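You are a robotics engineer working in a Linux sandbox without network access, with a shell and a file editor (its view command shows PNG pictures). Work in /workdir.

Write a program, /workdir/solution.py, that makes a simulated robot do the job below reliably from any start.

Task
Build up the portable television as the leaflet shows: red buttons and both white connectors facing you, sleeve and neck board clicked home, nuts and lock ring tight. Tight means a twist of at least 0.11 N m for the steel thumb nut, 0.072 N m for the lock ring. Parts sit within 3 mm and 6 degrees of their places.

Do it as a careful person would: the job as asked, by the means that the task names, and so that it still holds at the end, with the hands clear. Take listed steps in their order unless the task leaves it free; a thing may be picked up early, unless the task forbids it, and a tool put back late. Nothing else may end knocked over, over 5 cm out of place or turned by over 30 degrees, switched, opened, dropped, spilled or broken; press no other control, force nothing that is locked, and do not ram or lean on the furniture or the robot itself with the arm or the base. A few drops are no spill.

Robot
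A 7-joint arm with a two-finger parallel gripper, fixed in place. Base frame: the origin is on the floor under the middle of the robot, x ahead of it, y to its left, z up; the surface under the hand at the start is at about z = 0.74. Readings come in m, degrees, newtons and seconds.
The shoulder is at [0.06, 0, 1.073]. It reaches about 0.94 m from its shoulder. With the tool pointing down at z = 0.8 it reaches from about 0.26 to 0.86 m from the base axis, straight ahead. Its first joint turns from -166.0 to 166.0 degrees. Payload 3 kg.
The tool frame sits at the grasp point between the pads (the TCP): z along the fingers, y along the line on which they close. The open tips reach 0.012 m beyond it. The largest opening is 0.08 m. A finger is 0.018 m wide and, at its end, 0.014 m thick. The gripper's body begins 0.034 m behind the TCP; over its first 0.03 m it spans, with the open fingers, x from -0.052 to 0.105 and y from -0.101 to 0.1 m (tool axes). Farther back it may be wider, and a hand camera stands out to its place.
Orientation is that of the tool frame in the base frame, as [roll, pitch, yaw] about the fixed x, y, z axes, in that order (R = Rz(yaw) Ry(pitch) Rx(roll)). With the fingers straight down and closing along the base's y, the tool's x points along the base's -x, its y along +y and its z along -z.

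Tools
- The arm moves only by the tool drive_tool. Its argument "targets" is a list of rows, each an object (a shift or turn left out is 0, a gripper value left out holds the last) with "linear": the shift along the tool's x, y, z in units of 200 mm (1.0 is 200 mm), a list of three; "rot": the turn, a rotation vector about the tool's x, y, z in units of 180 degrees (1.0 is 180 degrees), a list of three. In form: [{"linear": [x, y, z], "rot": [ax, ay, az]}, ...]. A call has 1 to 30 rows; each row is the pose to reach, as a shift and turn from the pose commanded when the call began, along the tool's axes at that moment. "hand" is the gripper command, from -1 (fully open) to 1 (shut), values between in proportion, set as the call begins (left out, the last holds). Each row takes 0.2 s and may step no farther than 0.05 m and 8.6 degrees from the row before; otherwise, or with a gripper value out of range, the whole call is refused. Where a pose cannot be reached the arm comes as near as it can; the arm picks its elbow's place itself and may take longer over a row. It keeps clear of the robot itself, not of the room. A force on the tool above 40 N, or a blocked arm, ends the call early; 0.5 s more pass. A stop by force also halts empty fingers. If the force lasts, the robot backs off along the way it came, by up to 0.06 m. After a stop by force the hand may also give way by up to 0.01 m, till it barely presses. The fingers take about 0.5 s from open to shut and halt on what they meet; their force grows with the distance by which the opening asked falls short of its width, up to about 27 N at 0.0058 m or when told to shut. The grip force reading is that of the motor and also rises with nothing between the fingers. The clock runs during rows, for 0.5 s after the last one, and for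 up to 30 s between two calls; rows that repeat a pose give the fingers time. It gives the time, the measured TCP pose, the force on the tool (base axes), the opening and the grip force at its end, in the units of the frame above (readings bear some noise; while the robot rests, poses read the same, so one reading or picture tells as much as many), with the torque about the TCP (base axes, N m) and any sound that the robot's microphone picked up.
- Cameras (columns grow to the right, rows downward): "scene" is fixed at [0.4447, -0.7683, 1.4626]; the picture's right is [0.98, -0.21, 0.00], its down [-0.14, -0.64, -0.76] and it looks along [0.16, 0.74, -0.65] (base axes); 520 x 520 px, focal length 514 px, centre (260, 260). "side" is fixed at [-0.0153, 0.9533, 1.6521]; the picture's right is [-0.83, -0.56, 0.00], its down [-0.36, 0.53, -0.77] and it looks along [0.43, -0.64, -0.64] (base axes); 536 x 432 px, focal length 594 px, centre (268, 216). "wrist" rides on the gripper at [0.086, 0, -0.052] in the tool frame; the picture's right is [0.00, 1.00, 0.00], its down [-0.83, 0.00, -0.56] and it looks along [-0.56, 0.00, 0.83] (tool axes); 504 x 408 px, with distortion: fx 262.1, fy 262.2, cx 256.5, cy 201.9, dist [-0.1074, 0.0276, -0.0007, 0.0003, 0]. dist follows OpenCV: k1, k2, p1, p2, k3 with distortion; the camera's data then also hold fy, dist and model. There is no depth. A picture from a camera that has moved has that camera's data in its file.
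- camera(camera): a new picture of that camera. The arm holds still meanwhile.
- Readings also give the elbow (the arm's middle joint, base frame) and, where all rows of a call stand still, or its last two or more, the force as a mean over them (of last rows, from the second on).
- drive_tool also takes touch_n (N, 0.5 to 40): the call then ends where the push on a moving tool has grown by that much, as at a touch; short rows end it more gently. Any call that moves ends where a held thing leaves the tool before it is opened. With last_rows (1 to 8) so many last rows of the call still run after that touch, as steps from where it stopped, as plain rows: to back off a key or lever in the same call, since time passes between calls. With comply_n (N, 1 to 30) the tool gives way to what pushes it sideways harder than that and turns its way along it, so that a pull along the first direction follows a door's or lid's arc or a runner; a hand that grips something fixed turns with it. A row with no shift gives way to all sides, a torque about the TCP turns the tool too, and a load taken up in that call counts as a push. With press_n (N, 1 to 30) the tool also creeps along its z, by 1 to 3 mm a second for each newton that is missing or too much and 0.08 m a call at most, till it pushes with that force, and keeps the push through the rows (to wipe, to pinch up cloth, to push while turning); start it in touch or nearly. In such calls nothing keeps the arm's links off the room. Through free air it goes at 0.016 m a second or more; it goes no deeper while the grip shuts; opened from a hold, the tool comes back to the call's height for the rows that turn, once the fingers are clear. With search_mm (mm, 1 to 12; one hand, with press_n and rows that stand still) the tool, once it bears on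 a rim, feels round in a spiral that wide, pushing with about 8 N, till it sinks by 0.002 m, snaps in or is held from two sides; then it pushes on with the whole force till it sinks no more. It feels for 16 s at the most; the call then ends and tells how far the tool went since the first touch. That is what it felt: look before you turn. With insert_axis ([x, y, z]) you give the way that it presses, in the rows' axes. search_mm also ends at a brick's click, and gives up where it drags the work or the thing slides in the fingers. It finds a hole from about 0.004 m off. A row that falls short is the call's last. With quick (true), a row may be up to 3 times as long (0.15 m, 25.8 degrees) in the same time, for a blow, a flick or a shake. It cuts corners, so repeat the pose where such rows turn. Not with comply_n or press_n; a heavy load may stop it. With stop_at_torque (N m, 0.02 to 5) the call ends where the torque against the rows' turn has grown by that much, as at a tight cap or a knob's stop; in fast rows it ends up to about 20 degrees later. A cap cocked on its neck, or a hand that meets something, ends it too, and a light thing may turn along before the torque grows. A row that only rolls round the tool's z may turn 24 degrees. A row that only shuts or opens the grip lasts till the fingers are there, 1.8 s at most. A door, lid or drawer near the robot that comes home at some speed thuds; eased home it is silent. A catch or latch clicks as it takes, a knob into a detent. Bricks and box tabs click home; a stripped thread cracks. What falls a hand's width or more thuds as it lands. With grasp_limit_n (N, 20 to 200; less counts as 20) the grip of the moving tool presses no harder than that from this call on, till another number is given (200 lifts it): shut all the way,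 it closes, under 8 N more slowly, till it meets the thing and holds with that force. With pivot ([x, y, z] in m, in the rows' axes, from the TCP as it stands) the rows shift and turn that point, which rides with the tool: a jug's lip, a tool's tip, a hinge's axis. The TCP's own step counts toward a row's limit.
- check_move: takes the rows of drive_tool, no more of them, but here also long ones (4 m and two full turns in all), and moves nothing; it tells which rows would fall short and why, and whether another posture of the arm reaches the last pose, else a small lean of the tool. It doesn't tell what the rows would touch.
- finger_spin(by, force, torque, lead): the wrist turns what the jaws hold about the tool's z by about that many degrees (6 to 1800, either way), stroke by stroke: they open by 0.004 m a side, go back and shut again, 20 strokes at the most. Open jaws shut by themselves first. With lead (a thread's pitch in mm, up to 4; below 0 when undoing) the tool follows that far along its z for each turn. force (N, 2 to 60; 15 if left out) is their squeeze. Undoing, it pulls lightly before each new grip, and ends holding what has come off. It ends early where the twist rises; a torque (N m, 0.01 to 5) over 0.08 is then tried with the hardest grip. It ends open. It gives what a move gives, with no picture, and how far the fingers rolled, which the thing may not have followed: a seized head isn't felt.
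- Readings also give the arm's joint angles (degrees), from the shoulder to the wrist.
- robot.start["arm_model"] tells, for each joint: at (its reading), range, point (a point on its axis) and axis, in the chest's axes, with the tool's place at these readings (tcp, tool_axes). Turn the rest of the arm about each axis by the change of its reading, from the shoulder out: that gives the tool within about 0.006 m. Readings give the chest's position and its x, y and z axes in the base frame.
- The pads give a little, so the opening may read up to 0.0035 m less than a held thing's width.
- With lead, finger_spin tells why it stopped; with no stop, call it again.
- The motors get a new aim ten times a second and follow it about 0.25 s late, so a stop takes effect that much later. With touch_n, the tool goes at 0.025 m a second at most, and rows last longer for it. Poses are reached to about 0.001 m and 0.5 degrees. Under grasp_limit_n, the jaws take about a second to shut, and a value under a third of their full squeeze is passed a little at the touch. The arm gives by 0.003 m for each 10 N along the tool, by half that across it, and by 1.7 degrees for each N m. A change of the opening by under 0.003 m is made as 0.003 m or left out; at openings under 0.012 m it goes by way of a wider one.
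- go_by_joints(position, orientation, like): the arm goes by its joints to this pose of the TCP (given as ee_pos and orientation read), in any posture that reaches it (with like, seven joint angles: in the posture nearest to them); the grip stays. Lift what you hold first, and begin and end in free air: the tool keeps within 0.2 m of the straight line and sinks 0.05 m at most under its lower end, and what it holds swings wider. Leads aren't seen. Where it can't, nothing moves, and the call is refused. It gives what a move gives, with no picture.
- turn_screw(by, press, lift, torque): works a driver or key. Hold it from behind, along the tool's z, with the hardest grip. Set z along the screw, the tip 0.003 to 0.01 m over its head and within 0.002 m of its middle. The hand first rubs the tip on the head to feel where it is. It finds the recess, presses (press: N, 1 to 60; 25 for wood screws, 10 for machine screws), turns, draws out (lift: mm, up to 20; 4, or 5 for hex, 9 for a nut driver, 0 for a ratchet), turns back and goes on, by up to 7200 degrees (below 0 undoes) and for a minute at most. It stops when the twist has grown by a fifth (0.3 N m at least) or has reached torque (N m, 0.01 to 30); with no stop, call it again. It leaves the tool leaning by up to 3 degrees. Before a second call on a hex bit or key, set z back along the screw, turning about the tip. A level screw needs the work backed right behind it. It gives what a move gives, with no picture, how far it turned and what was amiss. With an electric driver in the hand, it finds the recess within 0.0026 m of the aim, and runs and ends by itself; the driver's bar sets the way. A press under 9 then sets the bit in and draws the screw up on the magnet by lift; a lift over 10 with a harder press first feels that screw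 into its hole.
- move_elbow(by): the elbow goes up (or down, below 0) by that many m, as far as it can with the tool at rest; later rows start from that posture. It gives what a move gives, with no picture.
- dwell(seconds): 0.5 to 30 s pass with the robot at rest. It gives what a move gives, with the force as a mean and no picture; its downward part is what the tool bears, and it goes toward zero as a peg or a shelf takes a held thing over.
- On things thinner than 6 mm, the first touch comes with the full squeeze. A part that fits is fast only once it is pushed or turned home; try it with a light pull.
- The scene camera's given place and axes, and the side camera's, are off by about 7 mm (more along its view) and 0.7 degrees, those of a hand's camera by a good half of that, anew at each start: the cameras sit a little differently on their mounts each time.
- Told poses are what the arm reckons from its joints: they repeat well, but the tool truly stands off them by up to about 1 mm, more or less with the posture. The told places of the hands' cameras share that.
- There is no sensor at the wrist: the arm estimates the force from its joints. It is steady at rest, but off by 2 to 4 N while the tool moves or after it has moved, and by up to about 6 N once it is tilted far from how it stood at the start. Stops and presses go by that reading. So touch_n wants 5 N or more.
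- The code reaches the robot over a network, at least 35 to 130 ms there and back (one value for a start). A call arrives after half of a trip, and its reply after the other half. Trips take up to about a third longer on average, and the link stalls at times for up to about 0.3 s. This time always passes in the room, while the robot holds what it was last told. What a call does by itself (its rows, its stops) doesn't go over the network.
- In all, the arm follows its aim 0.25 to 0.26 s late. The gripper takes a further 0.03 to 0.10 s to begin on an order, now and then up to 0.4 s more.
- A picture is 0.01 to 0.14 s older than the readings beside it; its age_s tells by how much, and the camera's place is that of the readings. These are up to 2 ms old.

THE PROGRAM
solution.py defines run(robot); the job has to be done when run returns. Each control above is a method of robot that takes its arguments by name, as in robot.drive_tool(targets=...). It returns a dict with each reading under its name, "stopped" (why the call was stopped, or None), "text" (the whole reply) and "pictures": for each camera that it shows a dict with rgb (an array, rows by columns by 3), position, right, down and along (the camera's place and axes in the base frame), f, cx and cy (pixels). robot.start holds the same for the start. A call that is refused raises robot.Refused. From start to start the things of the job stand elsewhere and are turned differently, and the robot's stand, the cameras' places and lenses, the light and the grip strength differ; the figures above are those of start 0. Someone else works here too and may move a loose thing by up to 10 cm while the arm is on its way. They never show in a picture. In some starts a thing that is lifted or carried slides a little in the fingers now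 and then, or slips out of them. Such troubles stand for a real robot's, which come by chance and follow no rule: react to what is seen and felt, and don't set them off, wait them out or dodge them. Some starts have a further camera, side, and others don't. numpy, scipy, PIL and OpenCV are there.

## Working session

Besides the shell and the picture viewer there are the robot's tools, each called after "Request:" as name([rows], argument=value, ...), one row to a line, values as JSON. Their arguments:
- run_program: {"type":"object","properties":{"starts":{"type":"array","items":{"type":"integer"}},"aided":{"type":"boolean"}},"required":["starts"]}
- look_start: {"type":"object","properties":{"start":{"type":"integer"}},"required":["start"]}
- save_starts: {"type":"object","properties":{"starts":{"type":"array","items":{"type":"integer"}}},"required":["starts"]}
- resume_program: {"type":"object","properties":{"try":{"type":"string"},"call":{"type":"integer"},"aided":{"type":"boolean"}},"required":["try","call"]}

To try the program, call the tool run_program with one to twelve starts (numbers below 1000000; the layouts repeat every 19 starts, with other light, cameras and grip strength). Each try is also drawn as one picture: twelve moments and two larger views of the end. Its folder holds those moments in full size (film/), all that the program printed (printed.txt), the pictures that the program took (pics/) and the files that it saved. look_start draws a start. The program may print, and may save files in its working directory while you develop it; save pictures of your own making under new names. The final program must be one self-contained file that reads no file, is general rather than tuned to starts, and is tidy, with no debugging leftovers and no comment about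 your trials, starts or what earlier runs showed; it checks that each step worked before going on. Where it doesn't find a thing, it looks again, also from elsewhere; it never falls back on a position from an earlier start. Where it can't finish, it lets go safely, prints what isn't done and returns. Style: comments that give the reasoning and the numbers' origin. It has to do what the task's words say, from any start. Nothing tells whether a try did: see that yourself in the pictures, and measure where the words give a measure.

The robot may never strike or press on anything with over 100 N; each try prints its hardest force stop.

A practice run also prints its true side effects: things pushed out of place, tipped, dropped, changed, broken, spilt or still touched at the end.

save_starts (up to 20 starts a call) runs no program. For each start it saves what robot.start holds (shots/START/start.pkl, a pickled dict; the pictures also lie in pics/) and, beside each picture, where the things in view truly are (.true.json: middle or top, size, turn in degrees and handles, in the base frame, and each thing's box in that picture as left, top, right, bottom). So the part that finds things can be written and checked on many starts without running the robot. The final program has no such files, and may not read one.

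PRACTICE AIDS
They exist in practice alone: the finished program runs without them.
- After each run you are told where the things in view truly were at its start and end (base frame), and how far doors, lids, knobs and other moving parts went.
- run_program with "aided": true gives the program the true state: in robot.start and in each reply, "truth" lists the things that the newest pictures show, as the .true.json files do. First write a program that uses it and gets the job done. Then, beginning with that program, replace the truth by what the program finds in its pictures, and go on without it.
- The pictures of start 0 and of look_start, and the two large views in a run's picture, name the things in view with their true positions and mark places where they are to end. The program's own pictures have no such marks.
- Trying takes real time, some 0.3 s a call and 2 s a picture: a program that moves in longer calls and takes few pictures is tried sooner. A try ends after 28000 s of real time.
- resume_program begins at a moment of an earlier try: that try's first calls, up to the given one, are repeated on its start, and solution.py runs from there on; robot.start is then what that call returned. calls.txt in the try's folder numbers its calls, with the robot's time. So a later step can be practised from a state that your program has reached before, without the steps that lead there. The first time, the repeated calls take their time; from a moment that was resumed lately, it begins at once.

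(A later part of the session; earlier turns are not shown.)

```bash
cd /workdir && wc -l src/*.py && cat src/1_geom.py src/2_arm.py
```

```text
    1 src/0_head.py
  195 src/1_geom.py
  272 src/2_arm.py
  235 src/3_vision.py
   97 src/4_parts.py
  359 src/5_job.py
   86 src/dev.py
   49 src/t_world.py
 1294 total
import itertools

import cv2
import numpy as np
from scipy.spatial.transform import Rotation

MM = 0.001
TABLE = 0.74
UP = np.array([0.0, 0.0, 1.0])
PAIR = (-1, 1)


class Trouble(Exception):
    """A step did not work."""


# ---------------------------------------------------------------- poses

def pose(at=(0, 0, 0), yaw=0.0, tilt=0.0):
    """4 x 4 pose whose z leans by `tilt` towards the heading `yaw` (degrees)."""
    T = np.eye(4)
    T[:3, :3] = Rotation.from_euler("ZY", [yaw, tilt], degrees=True).as_matrix()
    T[:3, 3] = at
    return T


def tool_pose(at, yaw, tilt=0.0):
    """Fingers down; the hand leans towards `yaw`, its camera is on the opposite, upper side."""
    return pose(at, yaw, tilt) @ np.diag([-1.0, 1, -1, 1])


def moved(T, by):
    T = T.copy()
    T[:3, 3] += by
    return T


def raised(T, by):
    return moved(T, UP * by)


def inv(T):
    return np.linalg.inv(T)


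def apply(T, points):
    return points @ np.swapaxes(T[..., :3, :3], -1, -2) + (T[..., None, :3, 3] if T.ndim > 2 else T[:3, 3])


def twist(x):
    """Pose from a shift (mm) and a rotation vector (degrees)."""
    T = np.eye(4)
    T[:3, :3] = cv2.Rodrigues(np.radians(x[3:6]))[0]
    T[:3, 3] = np.asarray(x[:3]) * MM
    return T


def untwist(T):
    return np.r_[T[:3, 3] / MM, Rotation.from_matrix(T[:3, :3]).as_rotvec(degrees=True)]


def yaw_of(T):
    return np.degrees(np.arctan2(T[1, 0] - T[0, 1], T[0, 0] + T[1, 1]))


def tilt_of(T):
    return np.degrees(np.arccos(np.clip(T[2, 2], -1, 1)))


def wrap(angle, period=360):
    return (angle + period / 2) % period - period / 2


def heading(yaw):
    return np.array([np.cos(np.radians(yaw)), np.sin(np.radians(yaw)), 0.0])


def norm(v):
    return np.linalg.norm(v, axis=-1)


def dot(a, b):
    return (a * b).sum(-1, keepdims=True)


# ---------------------------------------------------------------- shapes

class Solid:
    """An upright body from z0 to z1, all in mm. Its outline is a circle (one radius) or a rounded
    rectangle (half length, half width, corner radius); `top` tapers it, `hole` pierces it.
    `lines` names what shows as a sharp line in pictures: t(op rim), b(ottom rim), s(ides), or of a
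    rounded top rim only the f(ar part), which stands against the background."""

    def __init__(self, z0, z1, size, top=None, hole=None, at=(0, 0), yaw=0, lines="tbs"):
        three = np.ones(3) * MM
        self.z0, self.z1, self.lines = z0 * MM, z1 * MM, lines
        self.low = three * size
        self.high = self.low if top is None else three * top
        self.hole = None if hole is None else three * hole
        self.frame = pose((at[0] * MM, at[1] * MM, 0), yaw)
        self.back = inv(self.frame)
        self.steep = np.cos(np.arctan2(np.abs(self.high - self.low)[:2].max(), self.z1 - self.z0))
        self.radius = max(norm(size[:2] - size[2]) + size[2] for size in (self.low, self.high))
        self.rims = {key: [self.outline(s, z) for s in (size, self.hole) if s is not None]
                     for key, size, z in (("b", self.low, self.z0), ("t", self.high, self.z1))}

    @staticmethod
    def flat_distance(p, size):
        corner = size[..., 2]
        u = np.abs(p[..., :2]) - size[..., :2] + corner[..., None]
        return norm(np.maximum(u, 0)) + np.minimum(u.max(-1), 0) - corner

    def outline(self, size, z):
        """Points round an outline at the height z, each with the outline's direction (n x 2 x 3)."""
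        a, b, corner = size
        pieces = np.cumsum([0] + [np.pi / 2 * corner, 2 * (a - corner), np.pi / 2 * corner, 2 * (b - corner)] * 2)
        count = 2 * int(2 * np.sqrt(pieces[-1] / MM))
        s = (np.arange(count) + 0.5) / count * pieces[-1]
        phi = np.interp(s, pieces, np.pi / 2 * np.array([0, 1, 1, 2, 2, 3, 3, 4, 4]))
        normals = np.c_[np.cos(phi), np.sin(phi), 0 * phi]
        x = np.interp(s, pieces, (a - corner) * np.array([1, 1, -1, -1, -1, -1, 1, 1, 1]))
        y = np.interp(s, pieces, (b - corner) * np.array([1, 1, 1, 1, -1, -1, -1, -1, 1]))
        points = apply(self.frame, np.c_[x, y, z + 0 * x] + corner * normals)
        return np.stack([points, np.cross(UP, normals) @ self.frame[:3, :3].T], 1)

    def edges(self, eye):
        """Its lines as seen from `eye`: the rims, and the sides where the view grazes them."""
        found = [rim for key in "tb" if key in self.lines for rim in self.rims[key]]
        if "f" in self.lines:
            rim = self.rims["t"][0]
            found.append(rim[np.cross(rim[:, 1], eye - rim[:, 0])[:, 2] > 0])
        if "s" in self.lines:
            phi = np.radians(np.arange(1, 360, 2))
            n = np.c_[np.cos(phi), np.sin(phi), 0 * phi]
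            low, high = (np.sign(n) * (size - size[2]) + n * size[2] + UP * z
                         for size, z in ((self.low, self.z0), (self.high, self.z1)))
            facing = dot(np.cross(np.cross(UP, n), high - low), apply(self.back, eye) - low)[:, 0] > 0
            count = int(1.5 * np.sqrt((self.z1 - self.z0) / MM))
            for k in np.flatnonzero(facing != np.roll(facing, 1)):
                a, b = apply(self.frame, np.array([low[k], high[k]]))
                points = np.linspace(a, b, count + 2)[1:-1]
                found.append(np.stack([points, 0 * points + (b - a) / norm(b - a)], 1))
        return found

    def hides(self, points, eye):
        """Which points it hides from `eye`. Lines on its own skin count as seen."""
        p = apply(self.back, points)
        ray = apply(self.back, eye) - p
        first, last = np.clip(np.sort((np.array([self.z0, self.z1]) - p[:, 2:]) / ray[:, 2:]), 0, 1).T
        nearest = np.clip(-dot(p[:, :2], ray[:, :2])[:, 0] / norm(ray[:, :2]) ** 2, first, last)
        hidden = ((last - first) * norm(ray) > 0.1 * MM) & (norm(p[:, :2] + nearest[:, None] * ray[:, :2]) < self.radius)
        if hidden.any():
            s = p[hidden, None] + np.c_[np.linspace(first, last, 5).T, nearest][hidden, :, None] * ray[hidden, None]
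            size = self.low + (s[..., 2:] - self.z0) / (self.z1 - self.z0) * (self.high - self.low)
            inside = self.flat_distance(s, size).min(1) < -0.05 * MM
            hidden[hidden] = inside if self.hole is None else inside & (self.flat_distance(s, self.hole).max(1) > 0.05 * MM)
        return hidden

    def distance(self, points):
        """Signed distance of points (in the frame of the thing) from the surface."""
        p = apply(self.back, points)
        share = np.clip((p[..., 2:] - self.z0) / (self.z1 - self.z0), 0, 1)
        side = self.flat_distance(p, self.low + share * (self.high - self.low)) * self.steep
        if self.hole is not None:
            side = np.maximum(side, -self.flat_distance(p, self.hole))
        end = np.maximum(self.z0 - p[..., 2], p[..., 2] - self.z1)
        return np.hypot(np.maximum(side, 0), np.maximum(end, 0)) + np.minimum(np.maximum(side, end), 0)


class Thing:
    """Solids at a pose (None until it is found). Its origin is the middle of its foot."""

    def __init__(self, name, solids, at=None, period=360, tint=None):
        self.name, self.solids, self.pose, self.period, self.tint = name, solids, at, period, tint
        self.skin = np.concatenate([rims[0][::3, 0] for s in solids for rims in s.rims.values()])
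        self.reach = max(norm(s.frame[:2, 3]) + s.radius for s in solids)
        self.height = max(s.z1 for s in solids)

    def edges(self, eye):
        return np.concatenate([e for s in self.solids for e in s.edges(apply(inv(self.pose), eye))])

    def hides(self, points, eye):
        back = inv(self.pose)
        return np.any([s.hides(apply(back, points), apply(back, eye)) for s in self.solids], axis=0)

    def distance(self, points, far=np.inf):
        """Distance of base-frame points; those clearly beyond `far` are given that value."""
        p = apply(inv(self.pose), points)
        near = (norm(p[..., :2]) < self.reach + far) & (p[..., 2] < self.height + far)
        out = np.broadcast_to(far, near.shape).astype(float)
        if near.any():
            out[near] = np.min([s.distance(p[near]) for s in self.solids], axis=0)
        return out


# ---------------------------------------------------------------- the arm

# Link lengths and joint ranges as robot.start["arm_model"] gives them.
SHOULDER = np.array([0.06, 0.0, 1.073])
UPPER, FORE, CRANK, WRIST, TOOL = 0.316, 0.384, 0.0825, 0.088, 0.207
LIMITS = np.array([[-164, 164], [-99, 99], [-164, 164], [6, 174], [-164, 164], [-33, 179], [-209, 119]])


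def turned(v, axis, degrees):
    a = np.radians(degrees)[..., None]
    return v * np.cos(a) + np.cross(axis, v) * np.sin(a)


def angle(a, b, axis):
    return np.degrees(np.arctan2(dot(np.cross(a, b), axis), dot(a, b)))[..., 0]


def forward(q):
    """Tool poses, joint axes and points on these axes, for rows of joint angles."""
    axes = [np.broadcast_to([0.0, 1, 0], (len(q), 3)), np.broadcast_to(UP, (len(q), 3))]
    for k in range(7):
        axes.append(turned(axes[-2], axes[-1], q[:, k]))
    _, _, _, a3, a4, a5, a6, z, y = axes
    elbow = SHOULDER + UPPER * a3 + CRANK * np.cross(a4, a3)
    wrist = elbow + FORE * a5 - CRANK * np.cross(a4, a5)
    flange = wrist + WRIST * np.cross(z, a6)
    T = np.tile(np.eye(4), (len(q), 1, 1))
    T[:, :3] = np.stack([np.cross(y, z), y, z, flange + TOOL * z], -1)
    return T, np.stack(axes[1:8], 1), np.stack([SHOULDER + 0 * z] * 3 + [elbow, wrist, wrist, flange], 1)


def postures(T, step=3.0):
    """Joint angles that reach the tool pose T: closed form for each sampled angle of the last joint."""
    y, z = T[:3, 1], T[:3, 2]
    flange = T[:3, 3] - TOOL * z - SHOULDER
    q7 = wrap(angle(np.cross(flange, z), y, z) + np.arange(-180, 180, step) + 45) - 45
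    a6 = turned(y, z, -q7)
    u = np.cross(z, a6)
    d = flange - WRIST * u
    upper, fore = np.hypot(UPPER, CRANK), np.hypot(FORE, CRANK)
    found = []
    with np.errstate(invalid="ignore"):
        q4 = (np.arctan2(CRANK, UPPER) + np.arctan2(CRANK, FORE)
              + np.arccos((dot(d, d) - upper ** 2 - fore ** 2) / (2 * upper * fore)))
        along = FORE + UPPER * np.cos(q4) + CRANK * np.sin(q4)
        across = CRANK * (np.cos(q4) - 1) - UPPER * np.sin(q4)
        for bend, side in itertools.product((-1, 1), (1, -1)):
            q6 = np.arctan2(dot(d, u), dot(d, z)) + bend * np.arccos(along / np.hypot(dot(d, u), dot(d, z)))
            a5 = np.cos(q6) * z + np.sin(q6) * u
            x5 = (d - along * a5) / across
            a4, a3 = np.cross(a5, x5), np.cos(q4) * a5 - np.sin(q4) * x5
            q1 = np.arctan2(side * a3[:, 1], side * a3[:, 0])
            a2 = np.c_[-np.sin(q1), np.cos(q1), 0 * q1]
            found.append(np.c_[np.degrees(np.c_[q1, side * np.arccos(a3[:, 2])]), angle(a2, a4, a3),
                               np.degrees(q4), angle(a4, a6, a5), np.degrees(q6), q7])
        q = np.concatenate(found)
        return q[in_range(q)]


def in_range(q):
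    return ((q > LIMITS[:, 0] + 2) & (q < LIMITS[:, 1] - 2)).all(-1)


def strain(q):
    """What a posture is worth avoiding, in degrees of travel: a swivelled elbow, a twisted forearm,
    a joint near its end, and a straight wrist, from which small moves swing the arm far."""
    spare = np.minimum(q - LIMITS[:, 0], LIMITS[:, 1] - q).min(1)
    return np.abs(q[:, 2]) + 0.3 * np.abs(q[:, 4]) + 4 * np.maximum(0, 12 - spare) + 2 * np.maximum(0, 20 - q[:, 5])


def between(A, B, step, turn):
    """Poses on the straight way from A to B, at most `step` (m) and `turn` (degrees) apart."""
    x = untwist(inv(A) @ B)
    n = int(max(norm(x[:3]) * MM / step, norm(x[3:]) / turn) - 1e-6) + 1
    return [A @ twist(x * k / n) for k in range(1, n + 1)]


def follow(q, T):
    """Where drive_tool takes the joints for a small step to T: the least change that gets there.
    Also tells which postures did get there."""
    for _ in range(4):
        now, axes, points = forward(q)
        error = np.c_[T[:3, 3] - now[:, :3, 3], np.cross(now[:, :3, :3], T[None, :3, :3], axis=1).sum(2) / 2]
        J = np.concatenate([np.cross(axes, now[:, None, :3, 3] - points), axes], 2)
        step = J @ np.linalg.solve(J.swapaxes(1, 2) @ J + 1e-6 * np.eye(6), error[..., None])
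        q = q + np.degrees(step[..., 0])
    return q, in_range(q) & (norm(error) < 2 * MM)


def hand_balls(opening):
    """Balls (x, y, z, radius in the tool frame) that fill the hand, from the task's figures and its
    outline in the pictures: its body with the box on its back, camera and flange, and its fingers."""
    balls = [(x, y, -44, 10) for x in (-10, 10) for y in np.linspace(-91, 91, 14)]
    balls += [(0, y, z, r) for z, r in ((-62, 25), (-88, 31)) for y in np.linspace(r - 102, 102 - r, 7)]
    balls += [(-42, y, z, 11) for y in (-20, 0, 20) for z in (-58, -72, -86)]
    balls += [(95, 0, -68, 23), (68, 0, -82, 12), (48, 0, -88, 12), (0, -68, -132, 28), (0, 0, -135, 48)]
    finger = [(x, y, 8, 4) for x in (-5, 5) for y in (4, 10)] + [(x, 7, z, 7) for x in (-2, 2) for z in (3, -4)]
    finger += [(0, 12, -16, 9), (0, 17, -27, 10)]
    fingers = [(x, side * (opening / MM / 2 + y), z, r) for side in PAIR for x, y, z, r in finger]
    return np.array(balls) * MM, np.array(fingers) * MM


def link_balls(axes, points):
    """Balls that fill wrist, forearm and elbow. The forearm joins the wrist from one side,
    where it stands out by 0.13 m."""
    a5, a6, z = axes[:, 4], axes[:, 5], axes[:, 6]
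    elbow, wrist, flange = points[:, 3], points[:, 4], points[:, 6]
    balls = [(flange + z * 0.02, 50), (flange - z * 0.03, 52), ((flange + wrist) / 2, 55), (elbow, 90)]
    balls += [(wrist + (side * a6 - back * a5) * MM, r) for back, side, r in
              ((0, 0, 58), (0, 40, 58), (0, 80, 58), (60, 80, 48), (120, 70, 45), (180, 40, 55), (240, 0, 64), (310, 0, 66))]
    return np.stack([b[0] for b in balls], 1), np.array([b[1] for b in balls]) * MM


class Arm:
    """Moves the hand among the known things and keeps track of what it holds."""

    def __init__(self, robot):
        self.robot = robot
        self.things = []
        self.edge = -1.0        # x of the table's near edge; until it is seen, the table is everywhere
        self.load = None        # the thing in the fingers
        self.grasp = None       # its pose in the tool frame
        self.read(robot.start)
        self.aim = self.pose    # drive_tool's rows count from the commanded pose, not the measured one

    def read(self, reply):
        self.pose = np.eye(4)
        self.pose[:3, :3] = Rotation.from_euler("xyz", reply["orientation"], degrees=True).as_matrix()
        self.pose[:3, 3] = reply["ee_pos"]
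        self.q = np.array([reply["joint angles"]], float)
        self.opening, self.force, self.torque = reply["opening"], np.array(reply["wrist_force"]), np.array(reply["torque"])
        self.text, self.stopped = reply.get("text") or "", reply.get("stopped")
        if self.load:
            self.load.pose = self.pose @ self.grasp
            if "left the tool" in self.text or self.opening < self.load.width - 4 * MM:
                self.load, self.aim = None, self.pose
                raise Trouble("it slipped from the fingers")

    # ---- room

    def room(self, centres, radii, skip=()):
        """Least gap between balls (rows x balls x 3) and the things, for each row; 0.05 m is plenty."""
        gap = np.full(centres.shape[:-1], 0.05)
        for thing in self.things:
            if thing.pose is not None and thing is not self.load and thing not in skip:
                gap = np.minimum(gap, thing.distance(centres, radii + 0.05) - radii)
        return gap.min(-1)

    def over_table(self, centres, radii):
        return (np.hypot(np.maximum(self.edge - centres[..., 0], 0), np.maximum(centres[..., 2] - TABLE, 0)) - radii).min(-1)

    def hand_room(self, T, opening, touch=()):
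        """Room of the hand at the poses T; its fingers may touch the things in `touch`."""
        body, fingers = ((apply(T, balls[:, :3]), balls[:, 3]) for balls in hand_balls(opening))
        return np.min([self.room(*body), self.over_table(*body), self.room(*fingers, touch)], axis=0)

    def arm_room(self, q):
        centres, radii = link_balls(*forward(q)[1:])
        return np.minimum(self.room(centres, radii), self.over_table(centres, radii))

    def whole_room(self, q):
        T = forward(q)[0]
        gap = np.minimum(self.arm_room(q), self.hand_room(T, self.opening))
        if self.load:
            points = apply(T @ self.grasp, self.load.skin)
            gap = np.min([gap, self.room(points, np.zeros(points.shape[1])), points[..., 2].min(-1) - TABLE], axis=0)
        return gap

    def posture(self, T, *then):
        """The posture at T from which straight moves through `then` keep the links clearest of
        everything, and of equally good ones the plainest and nearest. None if there is none."""
        first = q = postures(T)
        if not len(q):
            return None
        gap, cost, gone = self.arm_room(q), strain(q), np.abs(first - self.q).max(1)
        for A, B in zip((T,) + then, then):
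            for step in between(A, B, 0.04, 12):
                (q, reached), last = follow(q, step), q
                gap = np.where(reached, np.minimum(gap, self.arm_room(q)), -1)
                cost, gone = np.maximum(cost, strain(q)), gone + np.abs(q - last)[:, :4].sum(1)
        cost += 0.3 * gone + ((0.05 - gap) / MM) ** 2 / 10
        best = np.argmin(np.where(gap > 0.008, cost, np.inf))
        return first[best:best + 1] if gap[best] > 0.008 else None

    # ---- moves

    def line(self, *poses, step=0.045, turn=8.0, wait=0, opening=None, **options):
        """Straight moves through the poses, after `wait` rows at rest. True if nothing ended them early."""
        start = self.aim
        path = [start] * wait + [P for A, B in zip((start,) + poses, poses) for P in between(A, B, step, turn)]
        if opening is not None:
            options["hand"] = float(np.clip(1 - opening / 0.04, -1, 1))
        for first in range(0, len(path), 30):
            part = path[first:first + 30]
            rows = [untwist(inv(self.aim) @ P) for P in part]
            self.read(self.robot.drive_tool(
                targets=[{"linear": (x[:3] / 200).tolist(), "rot": (x[3:] / 180).tolist()} for x in rows], **options))
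            if "on the row's line" in self.text:
                way = part[-1][:3, 3] - self.aim[:3, 3]
                self.aim = moved(self.aim, way * ((self.pose - self.aim)[:3, 3] @ way) / max(way @ way, 1e-12))
            elif self.stopped or "out of reach" in self.text or "press_n" in options:
                self.aim = self.pose
            else:
                self.aim = part[-1]
                continue
            return False
        return True

    def roll(self, T, **options):
        """To T, which differs mainly by a turn about the tool's z. Rows that only roll may be three times as fast."""
        steps = untwist(inv(self.aim) @ T)
        if norm(steps[[0, 1, 3, 4]]) > 0.01:
            self.line(T @ pose(yaw=-yaw_of(inv(self.aim) @ T)))
        return self.line(T, turn=23, **options)

    def fingers(self, opening, **options):
        self.line(wait=1, opening=opening, **options)

    def swing(self, q, T=None):
        """By the joints to the posture q. go_by_joints refuses wide or sagging ways, so these are halved."""
        places = forward(np.linspace(self.q[0], q[0], 9))[0][:, :3, 3]
        T = forward(q)[0][0] if T is None else T
        if (places[:, 2].min() > places[[0, -1], 2].min() - 0.03
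                and norm(places - np.linspace(places[0], places[-1], 9)).max() < 0.15):
            try:
                self.read(self.robot.go_by_joints(
                    position=T[:3, 3].tolist(), like=q[0].tolist(),
                    orientation=Rotation.from_matrix(T[:3, :3]).as_euler("xyz", degrees=True).tolist()))
                self.aim = self.pose if self.stopped else T
                return not self.stopped
            except self.robot.Refused:
                if np.abs(q - self.q).max() < 15:
                    return self.line(T)
        return self.swing((self.q + q) / 2) and self.swing(q, T)

    def climb(self, T, q):
        """Poses and postures straight above T, in steps of 0.03 m."""
        stairs = [(T, q)]
        while stairs[-1][0][2, 3] < 1.2:
            T = raised(T, 0.03)
            q, reached = follow(q, T)
            if not reached[0] or self.arm_room(q)[0] < 0.004:
                break
            stairs.append((T, q))
        return stairs

    def free(self, *postures):
        """Whether the joints can go through these postures. The gap asked for grows from each end
        of the way, since the ends may lie in tight places."""
        path = np.concatenate([np.linspace(a[0], b[0], 25) for a, b in zip(postures, postures[1:])])
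        places = forward(path)[0][:, :3, 3]
        gone = np.minimum(norm(places - places[0]), norm(places - places[-1]))
        return (self.whole_room(path) > np.minimum(0.004 + 0.3 * gone, 0.025)).all()

    def travel(self, T, *then):
        """Go to T: up as far as needed, across by the joints, and down. If that is blocked,
        by way of a plain posture high above the table."""
        q = self.posture(T, *then)
        if q is None:
            raise Trouble("a place is out of reach")
        ups, downs = self.climb(self.aim, self.q), self.climb(T, q)
        halfway = (self.q + q)[0] / 2
        plain = np.array([[np.degrees(np.arctan2(*(self.aim + T)[1::-1, 3])), -20, 0, 110, 0, 90, halfway[6]]])
        pairs = sorted(itertools.product(range(len(ups)), range(len(downs))),
                       key=lambda n: sum(n) + 2 * np.count_nonzero(n) + 0.1 * abs(n[0] - n[1]))
        for via, (i, k) in itertools.product(([], [plain]), pairs):
            (A, qa), (B, qb) = ups[i], downs[k]
            if self.free(qa, *via, qb):
                if (not i or self.line(A)) and all(map(self.swing, via)) and self.swing(qb, B) and (not k or self.line(T)):
                    return
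                raise Trouble("a move was stopped")
        raise Trouble("there is no free way")
```

```bash
cd /workdir && cat src/3_vision.py src/4_parts.py
```

```text
# ---------------------------------------------------------------- seeing

def hand_shape(opening):
    """What the hand hides in its own pictures: the fingers, 1 mm larger all round, and the body."""
    half = opening / MM / 2
    return [Solid(-60, -33, (22, 100, 0))] + [
        Solid(z0, z1, (10.5, thick, 0), at=(0, side * (half + out)))
        for side in (-1, 1) for z0, z1, thick, out in ((-10, 13, 8.5, 7), (-21, -10, 11, 12), (-34, -21, 11, 18))]


class View:
    """A picture of the hand camera, with the gradients that edge finding needs."""

    def __init__(self, picture, tool, opening):
        self.rgb = cv2.GaussianBlur(np.asarray(picture["rgb"], np.float32), (0, 0), 0.6)
        u, _, v = np.linalg.svd(np.array([picture[k] for k in ("right", "down", "along")]).T)
        self.told = pose(picture["position"])
        self.told[:3, :3] = u @ v
        self.focal = np.array([picture["f"], picture.get("fy", picture["f"])])
        self.centre = np.array([picture["cx"], picture["cy"]])
        self.distortion = picture.get("dist", [0] * 5)
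        self.hand = Thing("hand", hand_shape(opening), tool)
        self.gx, self.gy = gradients(self.rgb)
        self.grain = 2 * np.median(norm(self.gx))       # gradients well above this are edges
        self.bearings = bearings(self.gx, self.gy, self.grain)

    def pixels(self, p):
        """Where points of the camera's frame lie in the picture; far outside if they are off its field."""
        k1, k2, p1, p2, k3 = self.distortion
        x, y = np.moveaxis(np.clip(p[..., :2] / np.maximum(p[..., 2:], 0.01), -1.6, 1.6), -1, 0)
        r2 = x * x + y * y
        g = 1 + r2 * (k1 + r2 * (k2 + r2 * k3)) + 2 * (p1 * y + p2 * x)
        return np.stack([x * g + p2 * r2, y * g + p1 * r2], -1) * self.focal + self.centre

    def shows(self, pixels):
        return ((pixels > 3) & (pixels < np.array(self.rgb.shape[1::-1]) - 4)).all(-1)


def gradients(rgb):
    return [cv2.Scharr(rgb, -1, dx, 1 - dx, scale=1 / 32) for dx in (1, 0)]


def bearings(gx, gy, grain):
    """For each pixel the doubled direction across its edge, of length 1 at clear edges and 0 in flat
    places. It does not depend on contrast or its sign, which mirrors and the light keep changing."""
    xx, yy, xy = (cv2.GaussianBlur(cv2.transform(a * b, np.ones((1, 3))), (0, 0), 1) for a, b in ((gx, gx), (gy, gy), (gx, gy)))
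    return np.stack([xx - yy, 2 * xy], -1) / (xx + yy + np.float32(grain) ** 2)[..., None]


def doubled(n):
    return np.stack([n[..., 0] ** 2 - n[..., 1] ** 2, 2 * n[..., 0] * n[..., 1]], -1)


def sample(image, pixels, how=cv2.INTER_LINEAR):
    return cv2.remap(image, pixels.astype(np.float32), None, how)


class Eye:
    """Finds things by laying their lines over the edges in the hand camera's pictures."""

    def __init__(self, things):
        self.things = things
        self.mount = None       # the camera's true pose in the tool frame
        self.told_mount = None
        self.shift = None       # by which all told camera places differ from the told tool poses

    def settle(self, views):
        """Learn how told camera places and tool poses belong together. From then on a picture's tool pose
        is taken from its camera place, since that is read at the moment of the picture."""
        tools, told = np.array([v.hand.pose for v in views]), np.array([v.told for v in views])
        level = np.broadcast_to(np.eye(3)[:, :2], (len(views), 3, 2))
        x = np.linalg.lstsq(np.concatenate([tools[:, :3, :3], level], 2).reshape(-1, 5),
                            (told - tools)[:, :3, 3].ravel(), rcond=None)[0]
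        self.told_mount, self.shift = pose(x[:3]), np.r_[x[3:], 0]
        self.told_mount[:3, :3] = Rotation.from_matrix((inv(tools) @ told)[:, :3, :3]).mean().as_matrix()
        self.mount = self.told_mount
        for view in views:
            self.place(view)

    def place(self, view):
        view.hand.pose = moved(view.told, -self.shift) @ inv(self.told_mount)

    def camera(self, view):
        return view.hand.pose @ self.mount

    def seen(self, view, points, *also, skip=None):
        """Which base-frame points are in the picture, and hidden by no known thing."""
        camera = self.camera(view)
        clear = view.shows(view.pixels(apply(inv(camera), points)))
        for thing in {view.hand, *also, *self.things} - {skip}:
            if thing.pose is not None and clear.any():
                clear[clear] = ~thing.hides(points[clear], camera[:3, 3])
        return clear

    def lines(self, thing, view):
        """The thing's visible line points (in its own frame), their pixels, the unit normals in the
        picture, and the pixels per mm there."""
        camera = self.camera(view)
        edges = thing.edges(camera[:3, 3])
        points, ways = edges[self.seen(view, apply(thing.pose, edges[:, 0]), thing)].swapaxes(0, 1)
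        T = inv(camera) @ thing.pose
        pixels = view.pixels(apply(T, points))
        along = view.pixels(apply(T, points + ways * 0.1 * MM)) - pixels
        normals = along[:, ::-1] * [1, -1] / norm(along)[:, None]
        return points, pixels, normals, view.focal[0] * MM / apply(T, points)[:, 2]

    def match(self, thing, view, span):
        """For each visible line point the edge within `span` pixels across it: the points, their
        pixels and normals, the offsets of the edges, and how far each is to be trusted."""
        points, pixels, normals, _ = self.lines(thing, view)
        if not len(points):
            return points, pixels, normals, points[:, 0], points[:, 0]
        steps = np.arange(-span - 0.5, span + 0.6, 0.5)
        across = pixels[:, None] + steps[:, None] * normals[:, None]
        gx, gy = (sample(g, across, cv2.INTER_CUBIC) for g in (view.gx, view.gy))
        g = norm(gx * normals[:, None, :1] + gy * normals[:, None, 1:])
        clear = dot(sample(view.bearings, across), doubled(normals)[:, None])[:, 1:-1, 0].clip(0) ** 2
        left, mid, right = g[:, :-2], g[:, 1:-1], g[:, 2:]
        clear *= (mid > left) & (mid >= right)
        best = np.arange(len(g)), np.argmax(clear * np.sqrt(mid) * np.exp(-2 * (steps[1:-1] / span) ** 2), 1)
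        peak = (right - left)[best] / np.maximum((2 * mid - left - right)[best], 1e-6) / 4
        return points, pixels, normals, steps[1:-1][best[1]] + peak.clip(-0.3, 0.3), clear[best]

    def fit(self, thing, views, leeway, spans=(3, 2, 1.5, 1.5), mount=(0,) * 6, about=None):
        """Move the thing, and the camera on its mount, until lines and edges agree (Gauss-Newton with
        Cauchy weights). `leeway` and `mount` say how far each may be off along and about its own axes
        (mm, degrees), or those of `about`. Gives the share of its lines that lie on edges."""
        leeway = np.r_[leeway, mount].astype(float)
        free = np.flatnonzero(leeway)
        about = thing.pose if about is None else about
        start, x, hits = (inv(about) @ thing.pose, self.mount), np.zeros(12), np.zeros(0)

        def placed(x):
            return about @ twist(x[:6]) @ start[0], start[1] @ twist(x[6:])

        for span in spans:
            rows = []
            for view in views:
                points, pixels, normals, offsets, trust = self.match(thing, view, span)
                slopes = [dot(view.pixels(apply(inv(view.hand.pose @ m) @ p, points)) - pixels, normals) * 100
                          for p, m in (placed(x + 0.01 * unit) for unit in np.eye(12)[free])]
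                rows.append(np.column_stack([offsets, trust, *slopes]))
            rows = np.concatenate(rows)
            offsets, trust, J, step = rows[:, 0], rows[:, 1], rows[:, 2:], np.zeros(len(free))
            for _ in range(8):
                weights = trust / (1 + ((offsets - J @ step) / (0.3 * span)) ** 2)
                step = np.linalg.solve(J.T * weights @ J + np.diag(leeway[free] ** -2),
                                       J.T * weights @ offsets - x[free] / leeway[free] ** 2)
            x[free] += step
            thing.pose, self.mount = placed(x)
            hits = trust * np.exp(-(offsets - J @ step) ** 2)
        return hits.sum() / (len(hits) + 5)

    def track(self, thing, view, leeway, shifts, about=None):
        """Fit the thing from where it was and from places `shifts` (mm) off that, since a fit from a few
        mm away may settle on the wrong rim. Keeps the best, and gives how sure it is."""
        last, fits = thing.pose, []
        about = last if about is None else about
        for shift in [(0, 0, 0), *shifts]:
            step = pose(about[:3, :3] @ shift * MM)
            thing.pose = step @ last
            fits.append((self.fit(thing, [view], leeway, (5, 3, 2, 1.5), about=step @ about) + 0.03 * (not fits), thing.pose))
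        sure, thing.pose = max(fits, key=lambda fit: fit[0])
        return sure

    def plan(self, views, frame, half, cell, skip):
        """The pictures' edges as they would lie in the xy plane of `frame`, in a grid of cells. Edges
        that truly lie in that plane add up over the pictures; the others smear out."""
        x, y = np.meshgrid(*(np.arange(-n, n + 1) * cell for n in half))
        grid = apply(frame, np.stack([x, y, 0 * x], -1)).astype(np.float32)
        coarse = cv2.resize(grid, None, fx=0.2, fy=0.2)
        total, weight = np.zeros(x.shape + (2,), np.float32), np.full(x.shape, 0.2, np.float32)
        for view in views:
            back = inv(self.camera(view)).astype(np.float32)
            sharp = np.minimum(view.focal[0] * cell / norm(apply(back, coarse)), 1)
            clear = self.seen(view, coarse.reshape(-1, 3), skip=skip).reshape(sharp.shape)
            if clear.any():
                share = cv2.resize(np.float32(clear * sharp ** 2), x.shape[::-1])
                flat = sample(view.rgb, view.pixels(apply(back, grid)))
                total += share[..., None] * bearings(*gradients(flat), view.grain)
                weight += share
        return total / weight[..., None]

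    def guesses(self, thing, views, frame, half, cell, turns):
        """Poses within `half` (m) of `frame` at which the thing's top rims lie on edges, best first."""
        rims = [(s.z1, rim) for s in thing.solids if s.lines for rim in s.rims["t"]]
        half, margin = (np.ones(2) * half / cell).astype(int), int(thing.reach / cell) + 1
        scores = np.zeros((len(turns), 2 * half[1] + 1, 2 * half[0] + 1), np.float32)
        for z in {z for z, _ in rims}:
            edges = self.plan(views, frame @ pose(UP * z), half + margin, cell, thing)
            marks = np.concatenate([rim for height, rim in rims if height == z])
            for score, turn in zip(scores, turns):
                points, ways = apply(pose(yaw=turn), marks).swapaxes(0, 1)
                pattern = np.zeros((2 * margin + 1, 2 * margin + 1, 2), np.float32)
                np.add.at(pattern, tuple(np.rint(points[:, 1::-1] / cell + margin).astype(int).T), -doubled(ways))
                score += cv2.matchTemplate(edges, pattern, cv2.TM_CCORR)
        best = scores.max(0)
        rows, columns = np.nonzero(best == cv2.dilate(best, np.ones((margin, margin))))
        order = np.argsort(-best[rows, columns])
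        for r, c in zip(rows[order], columns[order]):
            yield frame @ pose(((c - half[0]) * cell, (r - half[1]) * cell, 0), turns[scores[:, r, c].argmax()])

    def vacant(self, thing, at):
        """Whether the thing could lie at this pose without running into another."""
        return all(other.distance(apply(at, thing.skin), 0.01).min() > -1.5 * MM
                   and (thing.reach > 0.05 or other.reach > 0.05 or norm((at - other.pose)[:3, 3]) > 0.02)
                   for other in self.things if other is not thing and other.pose is not None)

    def find(self, thing, views, frame, half, turns=None, tries=5):
        """Put the thing where it is best seen within `half` (m) of `frame`. Gives how sure that is."""
        turns = turns or range(0, thing.period or 1, 10 if thing.reach < 0.05 else 5)
        guesses = self.guesses(thing, views, frame, half, max(1.5 * MM, thing.reach / 25), turns)
        best, thing.pose = (0, None), None
        for guess in itertools.islice((g for g in guesses if self.vacant(thing, g)), tries):
            thing.pose = guess
            sure = self.fit(thing, views, (3, 3, 0, 0, 0, 10 * bool(thing.period)), (4, 3, 2))
            best = max(best, (sure * self.likeness(thing, views), thing.pose), key=lambda b: b[0])
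        sure, thing.pose = best
        return sure

    def likeness(self, thing, views):
        """From 0 to 1, how well the shares of red and blue on the thing's top suit it."""
        if not thing.tint:
            return 1
        (radius, z), found = thing.tint[0], [np.zeros((0, 3))]
        points = apply(thing.pose, np.array([radius * heading(a) + UP * (z + 0.3) for a in range(0, 360, 20)]) * MM)
        for view in views:
            pixels = view.pixels(apply(inv(self.camera(view)), points))
            found.append(sample(view.rgb, pixels[None])[0][self.seen(view, points, thing)])
        rgb = np.concatenate(found)
        if not len(rgb):
            return 0
        shade = np.median(rgb / (rgb.sum(1, keepdims=True) + 1), 0)[::2] - 1 / 3
        paler_or_deeper = np.linspace(0.4, 1.5, 12)[:, None] * (np.array(thing.tint[1]) - 1 / 3)
        return 1 / (1 + (norm(shade - paler_or_deeper).min() / 0.055) ** 4)
# ---------------------------------------------------------------- the things of the job
# Sizes are in mm, as measured in close pictures. The set's frame has its origin under the neck, x away
# from the side with the buttons and y away from the speaker. Each part is given as it sits in the set.

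STUDS = [(-50, -145.2), (50, -145.2)]
STUD_TIP, POST_TOP, PLUG_TOP = 20.4, 24.7, 232.1
RACK = pose((0.09, 0.04, 0.008))        # the button board's foot, on the peg board
PEG_LEVEL = 0.02                        # at which the rings lie on their pegs


def television():
    bezel = dict(size=(100, 147.3, 10.5), at=(-7.4, -37.5))
    solids = [Solid(0, 5, lines="", **bezel), Solid(4, 21, hole=(97, 144.3, 7.5), lines="f", **bezel),
              Solid(5, 54, (66, 84, 21), lines=""), Solid(54, 110, (65, 82, 21), top=29, lines=""),
              Solid(110, 150, 26, top=11, lines=""), Solid(150.3, 222.6, 11, lines="bs"), Solid(222.6, PLUG_TOP, 8)]
    for i, k in itertools.product(PAIR, PAIR):      # the tube's brass lugs on their pillars
        solids += [Solid(38.6, 40.1, (15.6, 8.2, 0), at=(68 * i, 85.1 * k), yaw=45 * i * k, lines="t"),
                   Solid(5, 38.6, 5.8, at=(76 * i, 93 * k), lines="s")]
    solids += [Solid(105, 121.5, (6.9, 4.9, 0), at=32 * heading(a), yaw=a, lines="f") for a in (0, 120, 240)]
    for at in STUDS:
        solids += [Solid(5, 11.9, 7.9, at=at), Solid(11.9, STUD_TIP, 2.1, at=at, lines="fs")]
    solids += [Solid(5, POST_TOP, (4.6, 3.9, 0), at=(-92.1, 30.2 * k), lines="ts") for k in PAIR]
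    return Thing("television", solids)


def peg_board():
    solids = [Solid(0, 8, (110, 100, 0), lines="t")]
    for at in itertools.product((-70, 10), (-70, 0, 70)):
        solids += [Solid(8, 20, 18, at=at, lines=""), Solid(20, 25, 13, at=at, lines="t")]
    return Thing("peg board", solids + [Solid(8, 28, (4.3, 4.5, 0), at=(90, 40 + 30 * k), lines="") for k in PAIR])


def leaflet():
    """The card with its prop, from the middle of its foot. It slopes by 60 degrees, and is found by
    the lines that part its pictures: three rows, and short pieces of the columns."""
    marks = [(s, 0, (0.5, 211, 0)) for s in (7, 101, 190)] + [(55, y, (10, 0.5, 0)) for y in (-211, -41, 121.5, 211)]
    marks += [(145, y * k, (10, 0.5, 0)) for y in (41, 121.5, 211) for k in PAIR]
    lines = [Solid(s * 0.866, s * 0.866 + 0.1, size, at=(s / 2 - 1, y), lines="t") for s, y, size in marks]
    return Thing("leaflet", [Solid(0, 285, (165, 216, 0), top=(1, 216, 0), at=(165, 0), lines="")] + lines)


def tray():
    return Thing("tray", [Solid(0, 29.5, (74, 59, 6), hole=(72, 57, 4), lines="t")])


def wall():
    return Thing("wall", [Solid(0, 900, (100, 900, 0), at=(100, 0), lines="")])


class Part(Thing):
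    """A loose part. `seat`: where its foot ends in the set. `entry`: the height at which it meets its guide.
    `low`: how far down the hand brings it; from there it drops, or is pushed or screwed home.
    `grip`: the TCP's height over its foot, and the opening read there. `turns`: the hand's headings at
    which it can be gripped. `slack`: how far off its middle. `period`: the turn after which it looks the same, 0 if it is round.
    `tint`: a radius and height on its top, and the shares of red and blue there."""

    def __init__(self, name, solids, seat, low, grip, entry=PLUG_TOP, turns=range(0, 360, 15), slack=4, period=360, tint=None):
        super().__init__(name, solids, period=period, tint=tint)
        self.seat, self.entry, self.low = pose(np.array(seat) * MM), entry * MM, low * MM
        self.grip, self.width = np.array(grip) * MM
        self.turns, self.slack = [turn % 360 for turn in turns], slack * MM
        self.fitted = False


def loose_parts():
    """In the leaflet's order."""
    switches = [s for y in (-17, 0, 17) for s in (Solid(19.5, 26, (1.6, 3.9, 0), at=(-2.4, y), lines="ts"),
                                                  Solid(21, 24.5, (2, 1.7, 0), at=(-6, y), lines=""))]
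    holes = [Solid(2, 2.01, 3.1, at=(x, 0), lines="t") for x, _ in STUDS]
    tabs = [Solid(0, 2.8, (5, 4, 0), at=(25 * k, 0), lines="t") for k in PAIR]
    tints = {"brown": (0.46, 0.24), "blue": (0.26, 0.42), "white": (0.34, 0.325)}
    return [
        Part("button board", [Solid(0, 40, (0.6, 30.1, 0), lines="fs")] + switches,
             (-92.1, 0, 4), 14, (40, 59.5), POST_TOP, turns=(0, 180)),
        Part("speaker", [Solid(0, 2, (59, 25, 0), lines="t"), Solid(2, 15, (32, 22, 22), top=13, lines=""),
                         Solid(15, 27.7, 16.1, lines="ts")] + holes,
             (0, STUDS[0][1], 11.9), 11.9, (27, 33.3), STUD_TIP, period=180, tint=((8, 27.7), (0.4, 0.24))),
        *(Part("thumb nut", [Solid(0, 16.2, 9, hole=2.5, lines="t")],
               (*at, 13.7), 18, (17, 17), STUD_TIP, period=0, tint=((6, 16), (0.33, 0.33))) for at in STUDS),
        Part("degaussing loop", [Solid(2, 5, (77, 94.2, 35.6), hole=(68.2, 85.3, 26.8), lines="t")],
             (0, 0, 40), 40, (13.5, 7), period=180),
        Part("yoke", [Solid(0, 6, 36, lines="f"), Solid(6, 32.5, 34, top=21, lines=""), Solid(32.5, 40.5, 24.1),
                      Solid(40.5, 52.3, 15.4, hole=11.6, lines="ts"),
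                      Solid(25, 34.3, (5.4, 12.9, 0), at=(-29.8, 0), lines="ts")],
             (0, 0, 121.6), 143.5, (58, 30.4), turns=range(0, 360, 45)),
        Part("clamp", [Solid(0, 10.2, 18.1, hole=15.8, lines="t"), Solid(1, 9, (4.1, 3.9, 0), at=(0, -22.1), lines="t")],
             (0, 0, 162), 184, (17.5, 34.8), turns=(45, 90, 135, 225, 270, 315)),
        Part("sleeve", [Solid(0, 3.5, 18.8, lines="bs"), Solid(3.5, 29.5, 13.5, hole=11.6, lines="ts")],
             (0, 0, 174), 174, (30, 27.5), period=0, tint=((16, 3.5), (0.32, 0.34))),
        *(Part(colour + " ring", [Solid(0, 3, 21.1, hole=14.8, lines="t")] + tabs, (0, 0, 177.5 + 3 * k), 192.5, (9.5, 41),
               turns=(0, 180), period=180, tint=((18, 3), tints[colour]))
          for k, colour in enumerate(colour for colour in tints for _ in PAIR)),
        Part("lock ring", [Solid(0, 10.7, 20.2, hole=14.9)],
             (0, 0, 195.4), 198, (15.5, 39.1), period=0, tint=((17.5, 10.7), (0.48, 0.255))),
        Part("neck board", [Solid(0, 12.4, 12, lines=""), Solid(12.4, 14, (25.9, 25.9, 0), lines="t"),
                            Solid(14, 22.8, (3.5, 11, 0), at=(-20.6, 0))],
             (0, 0, 222), 222, (15, 50.8), turns=(0, 90, 180, 270), slack=15, tint=((12, 14), (0.21, 0.315)))]
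```

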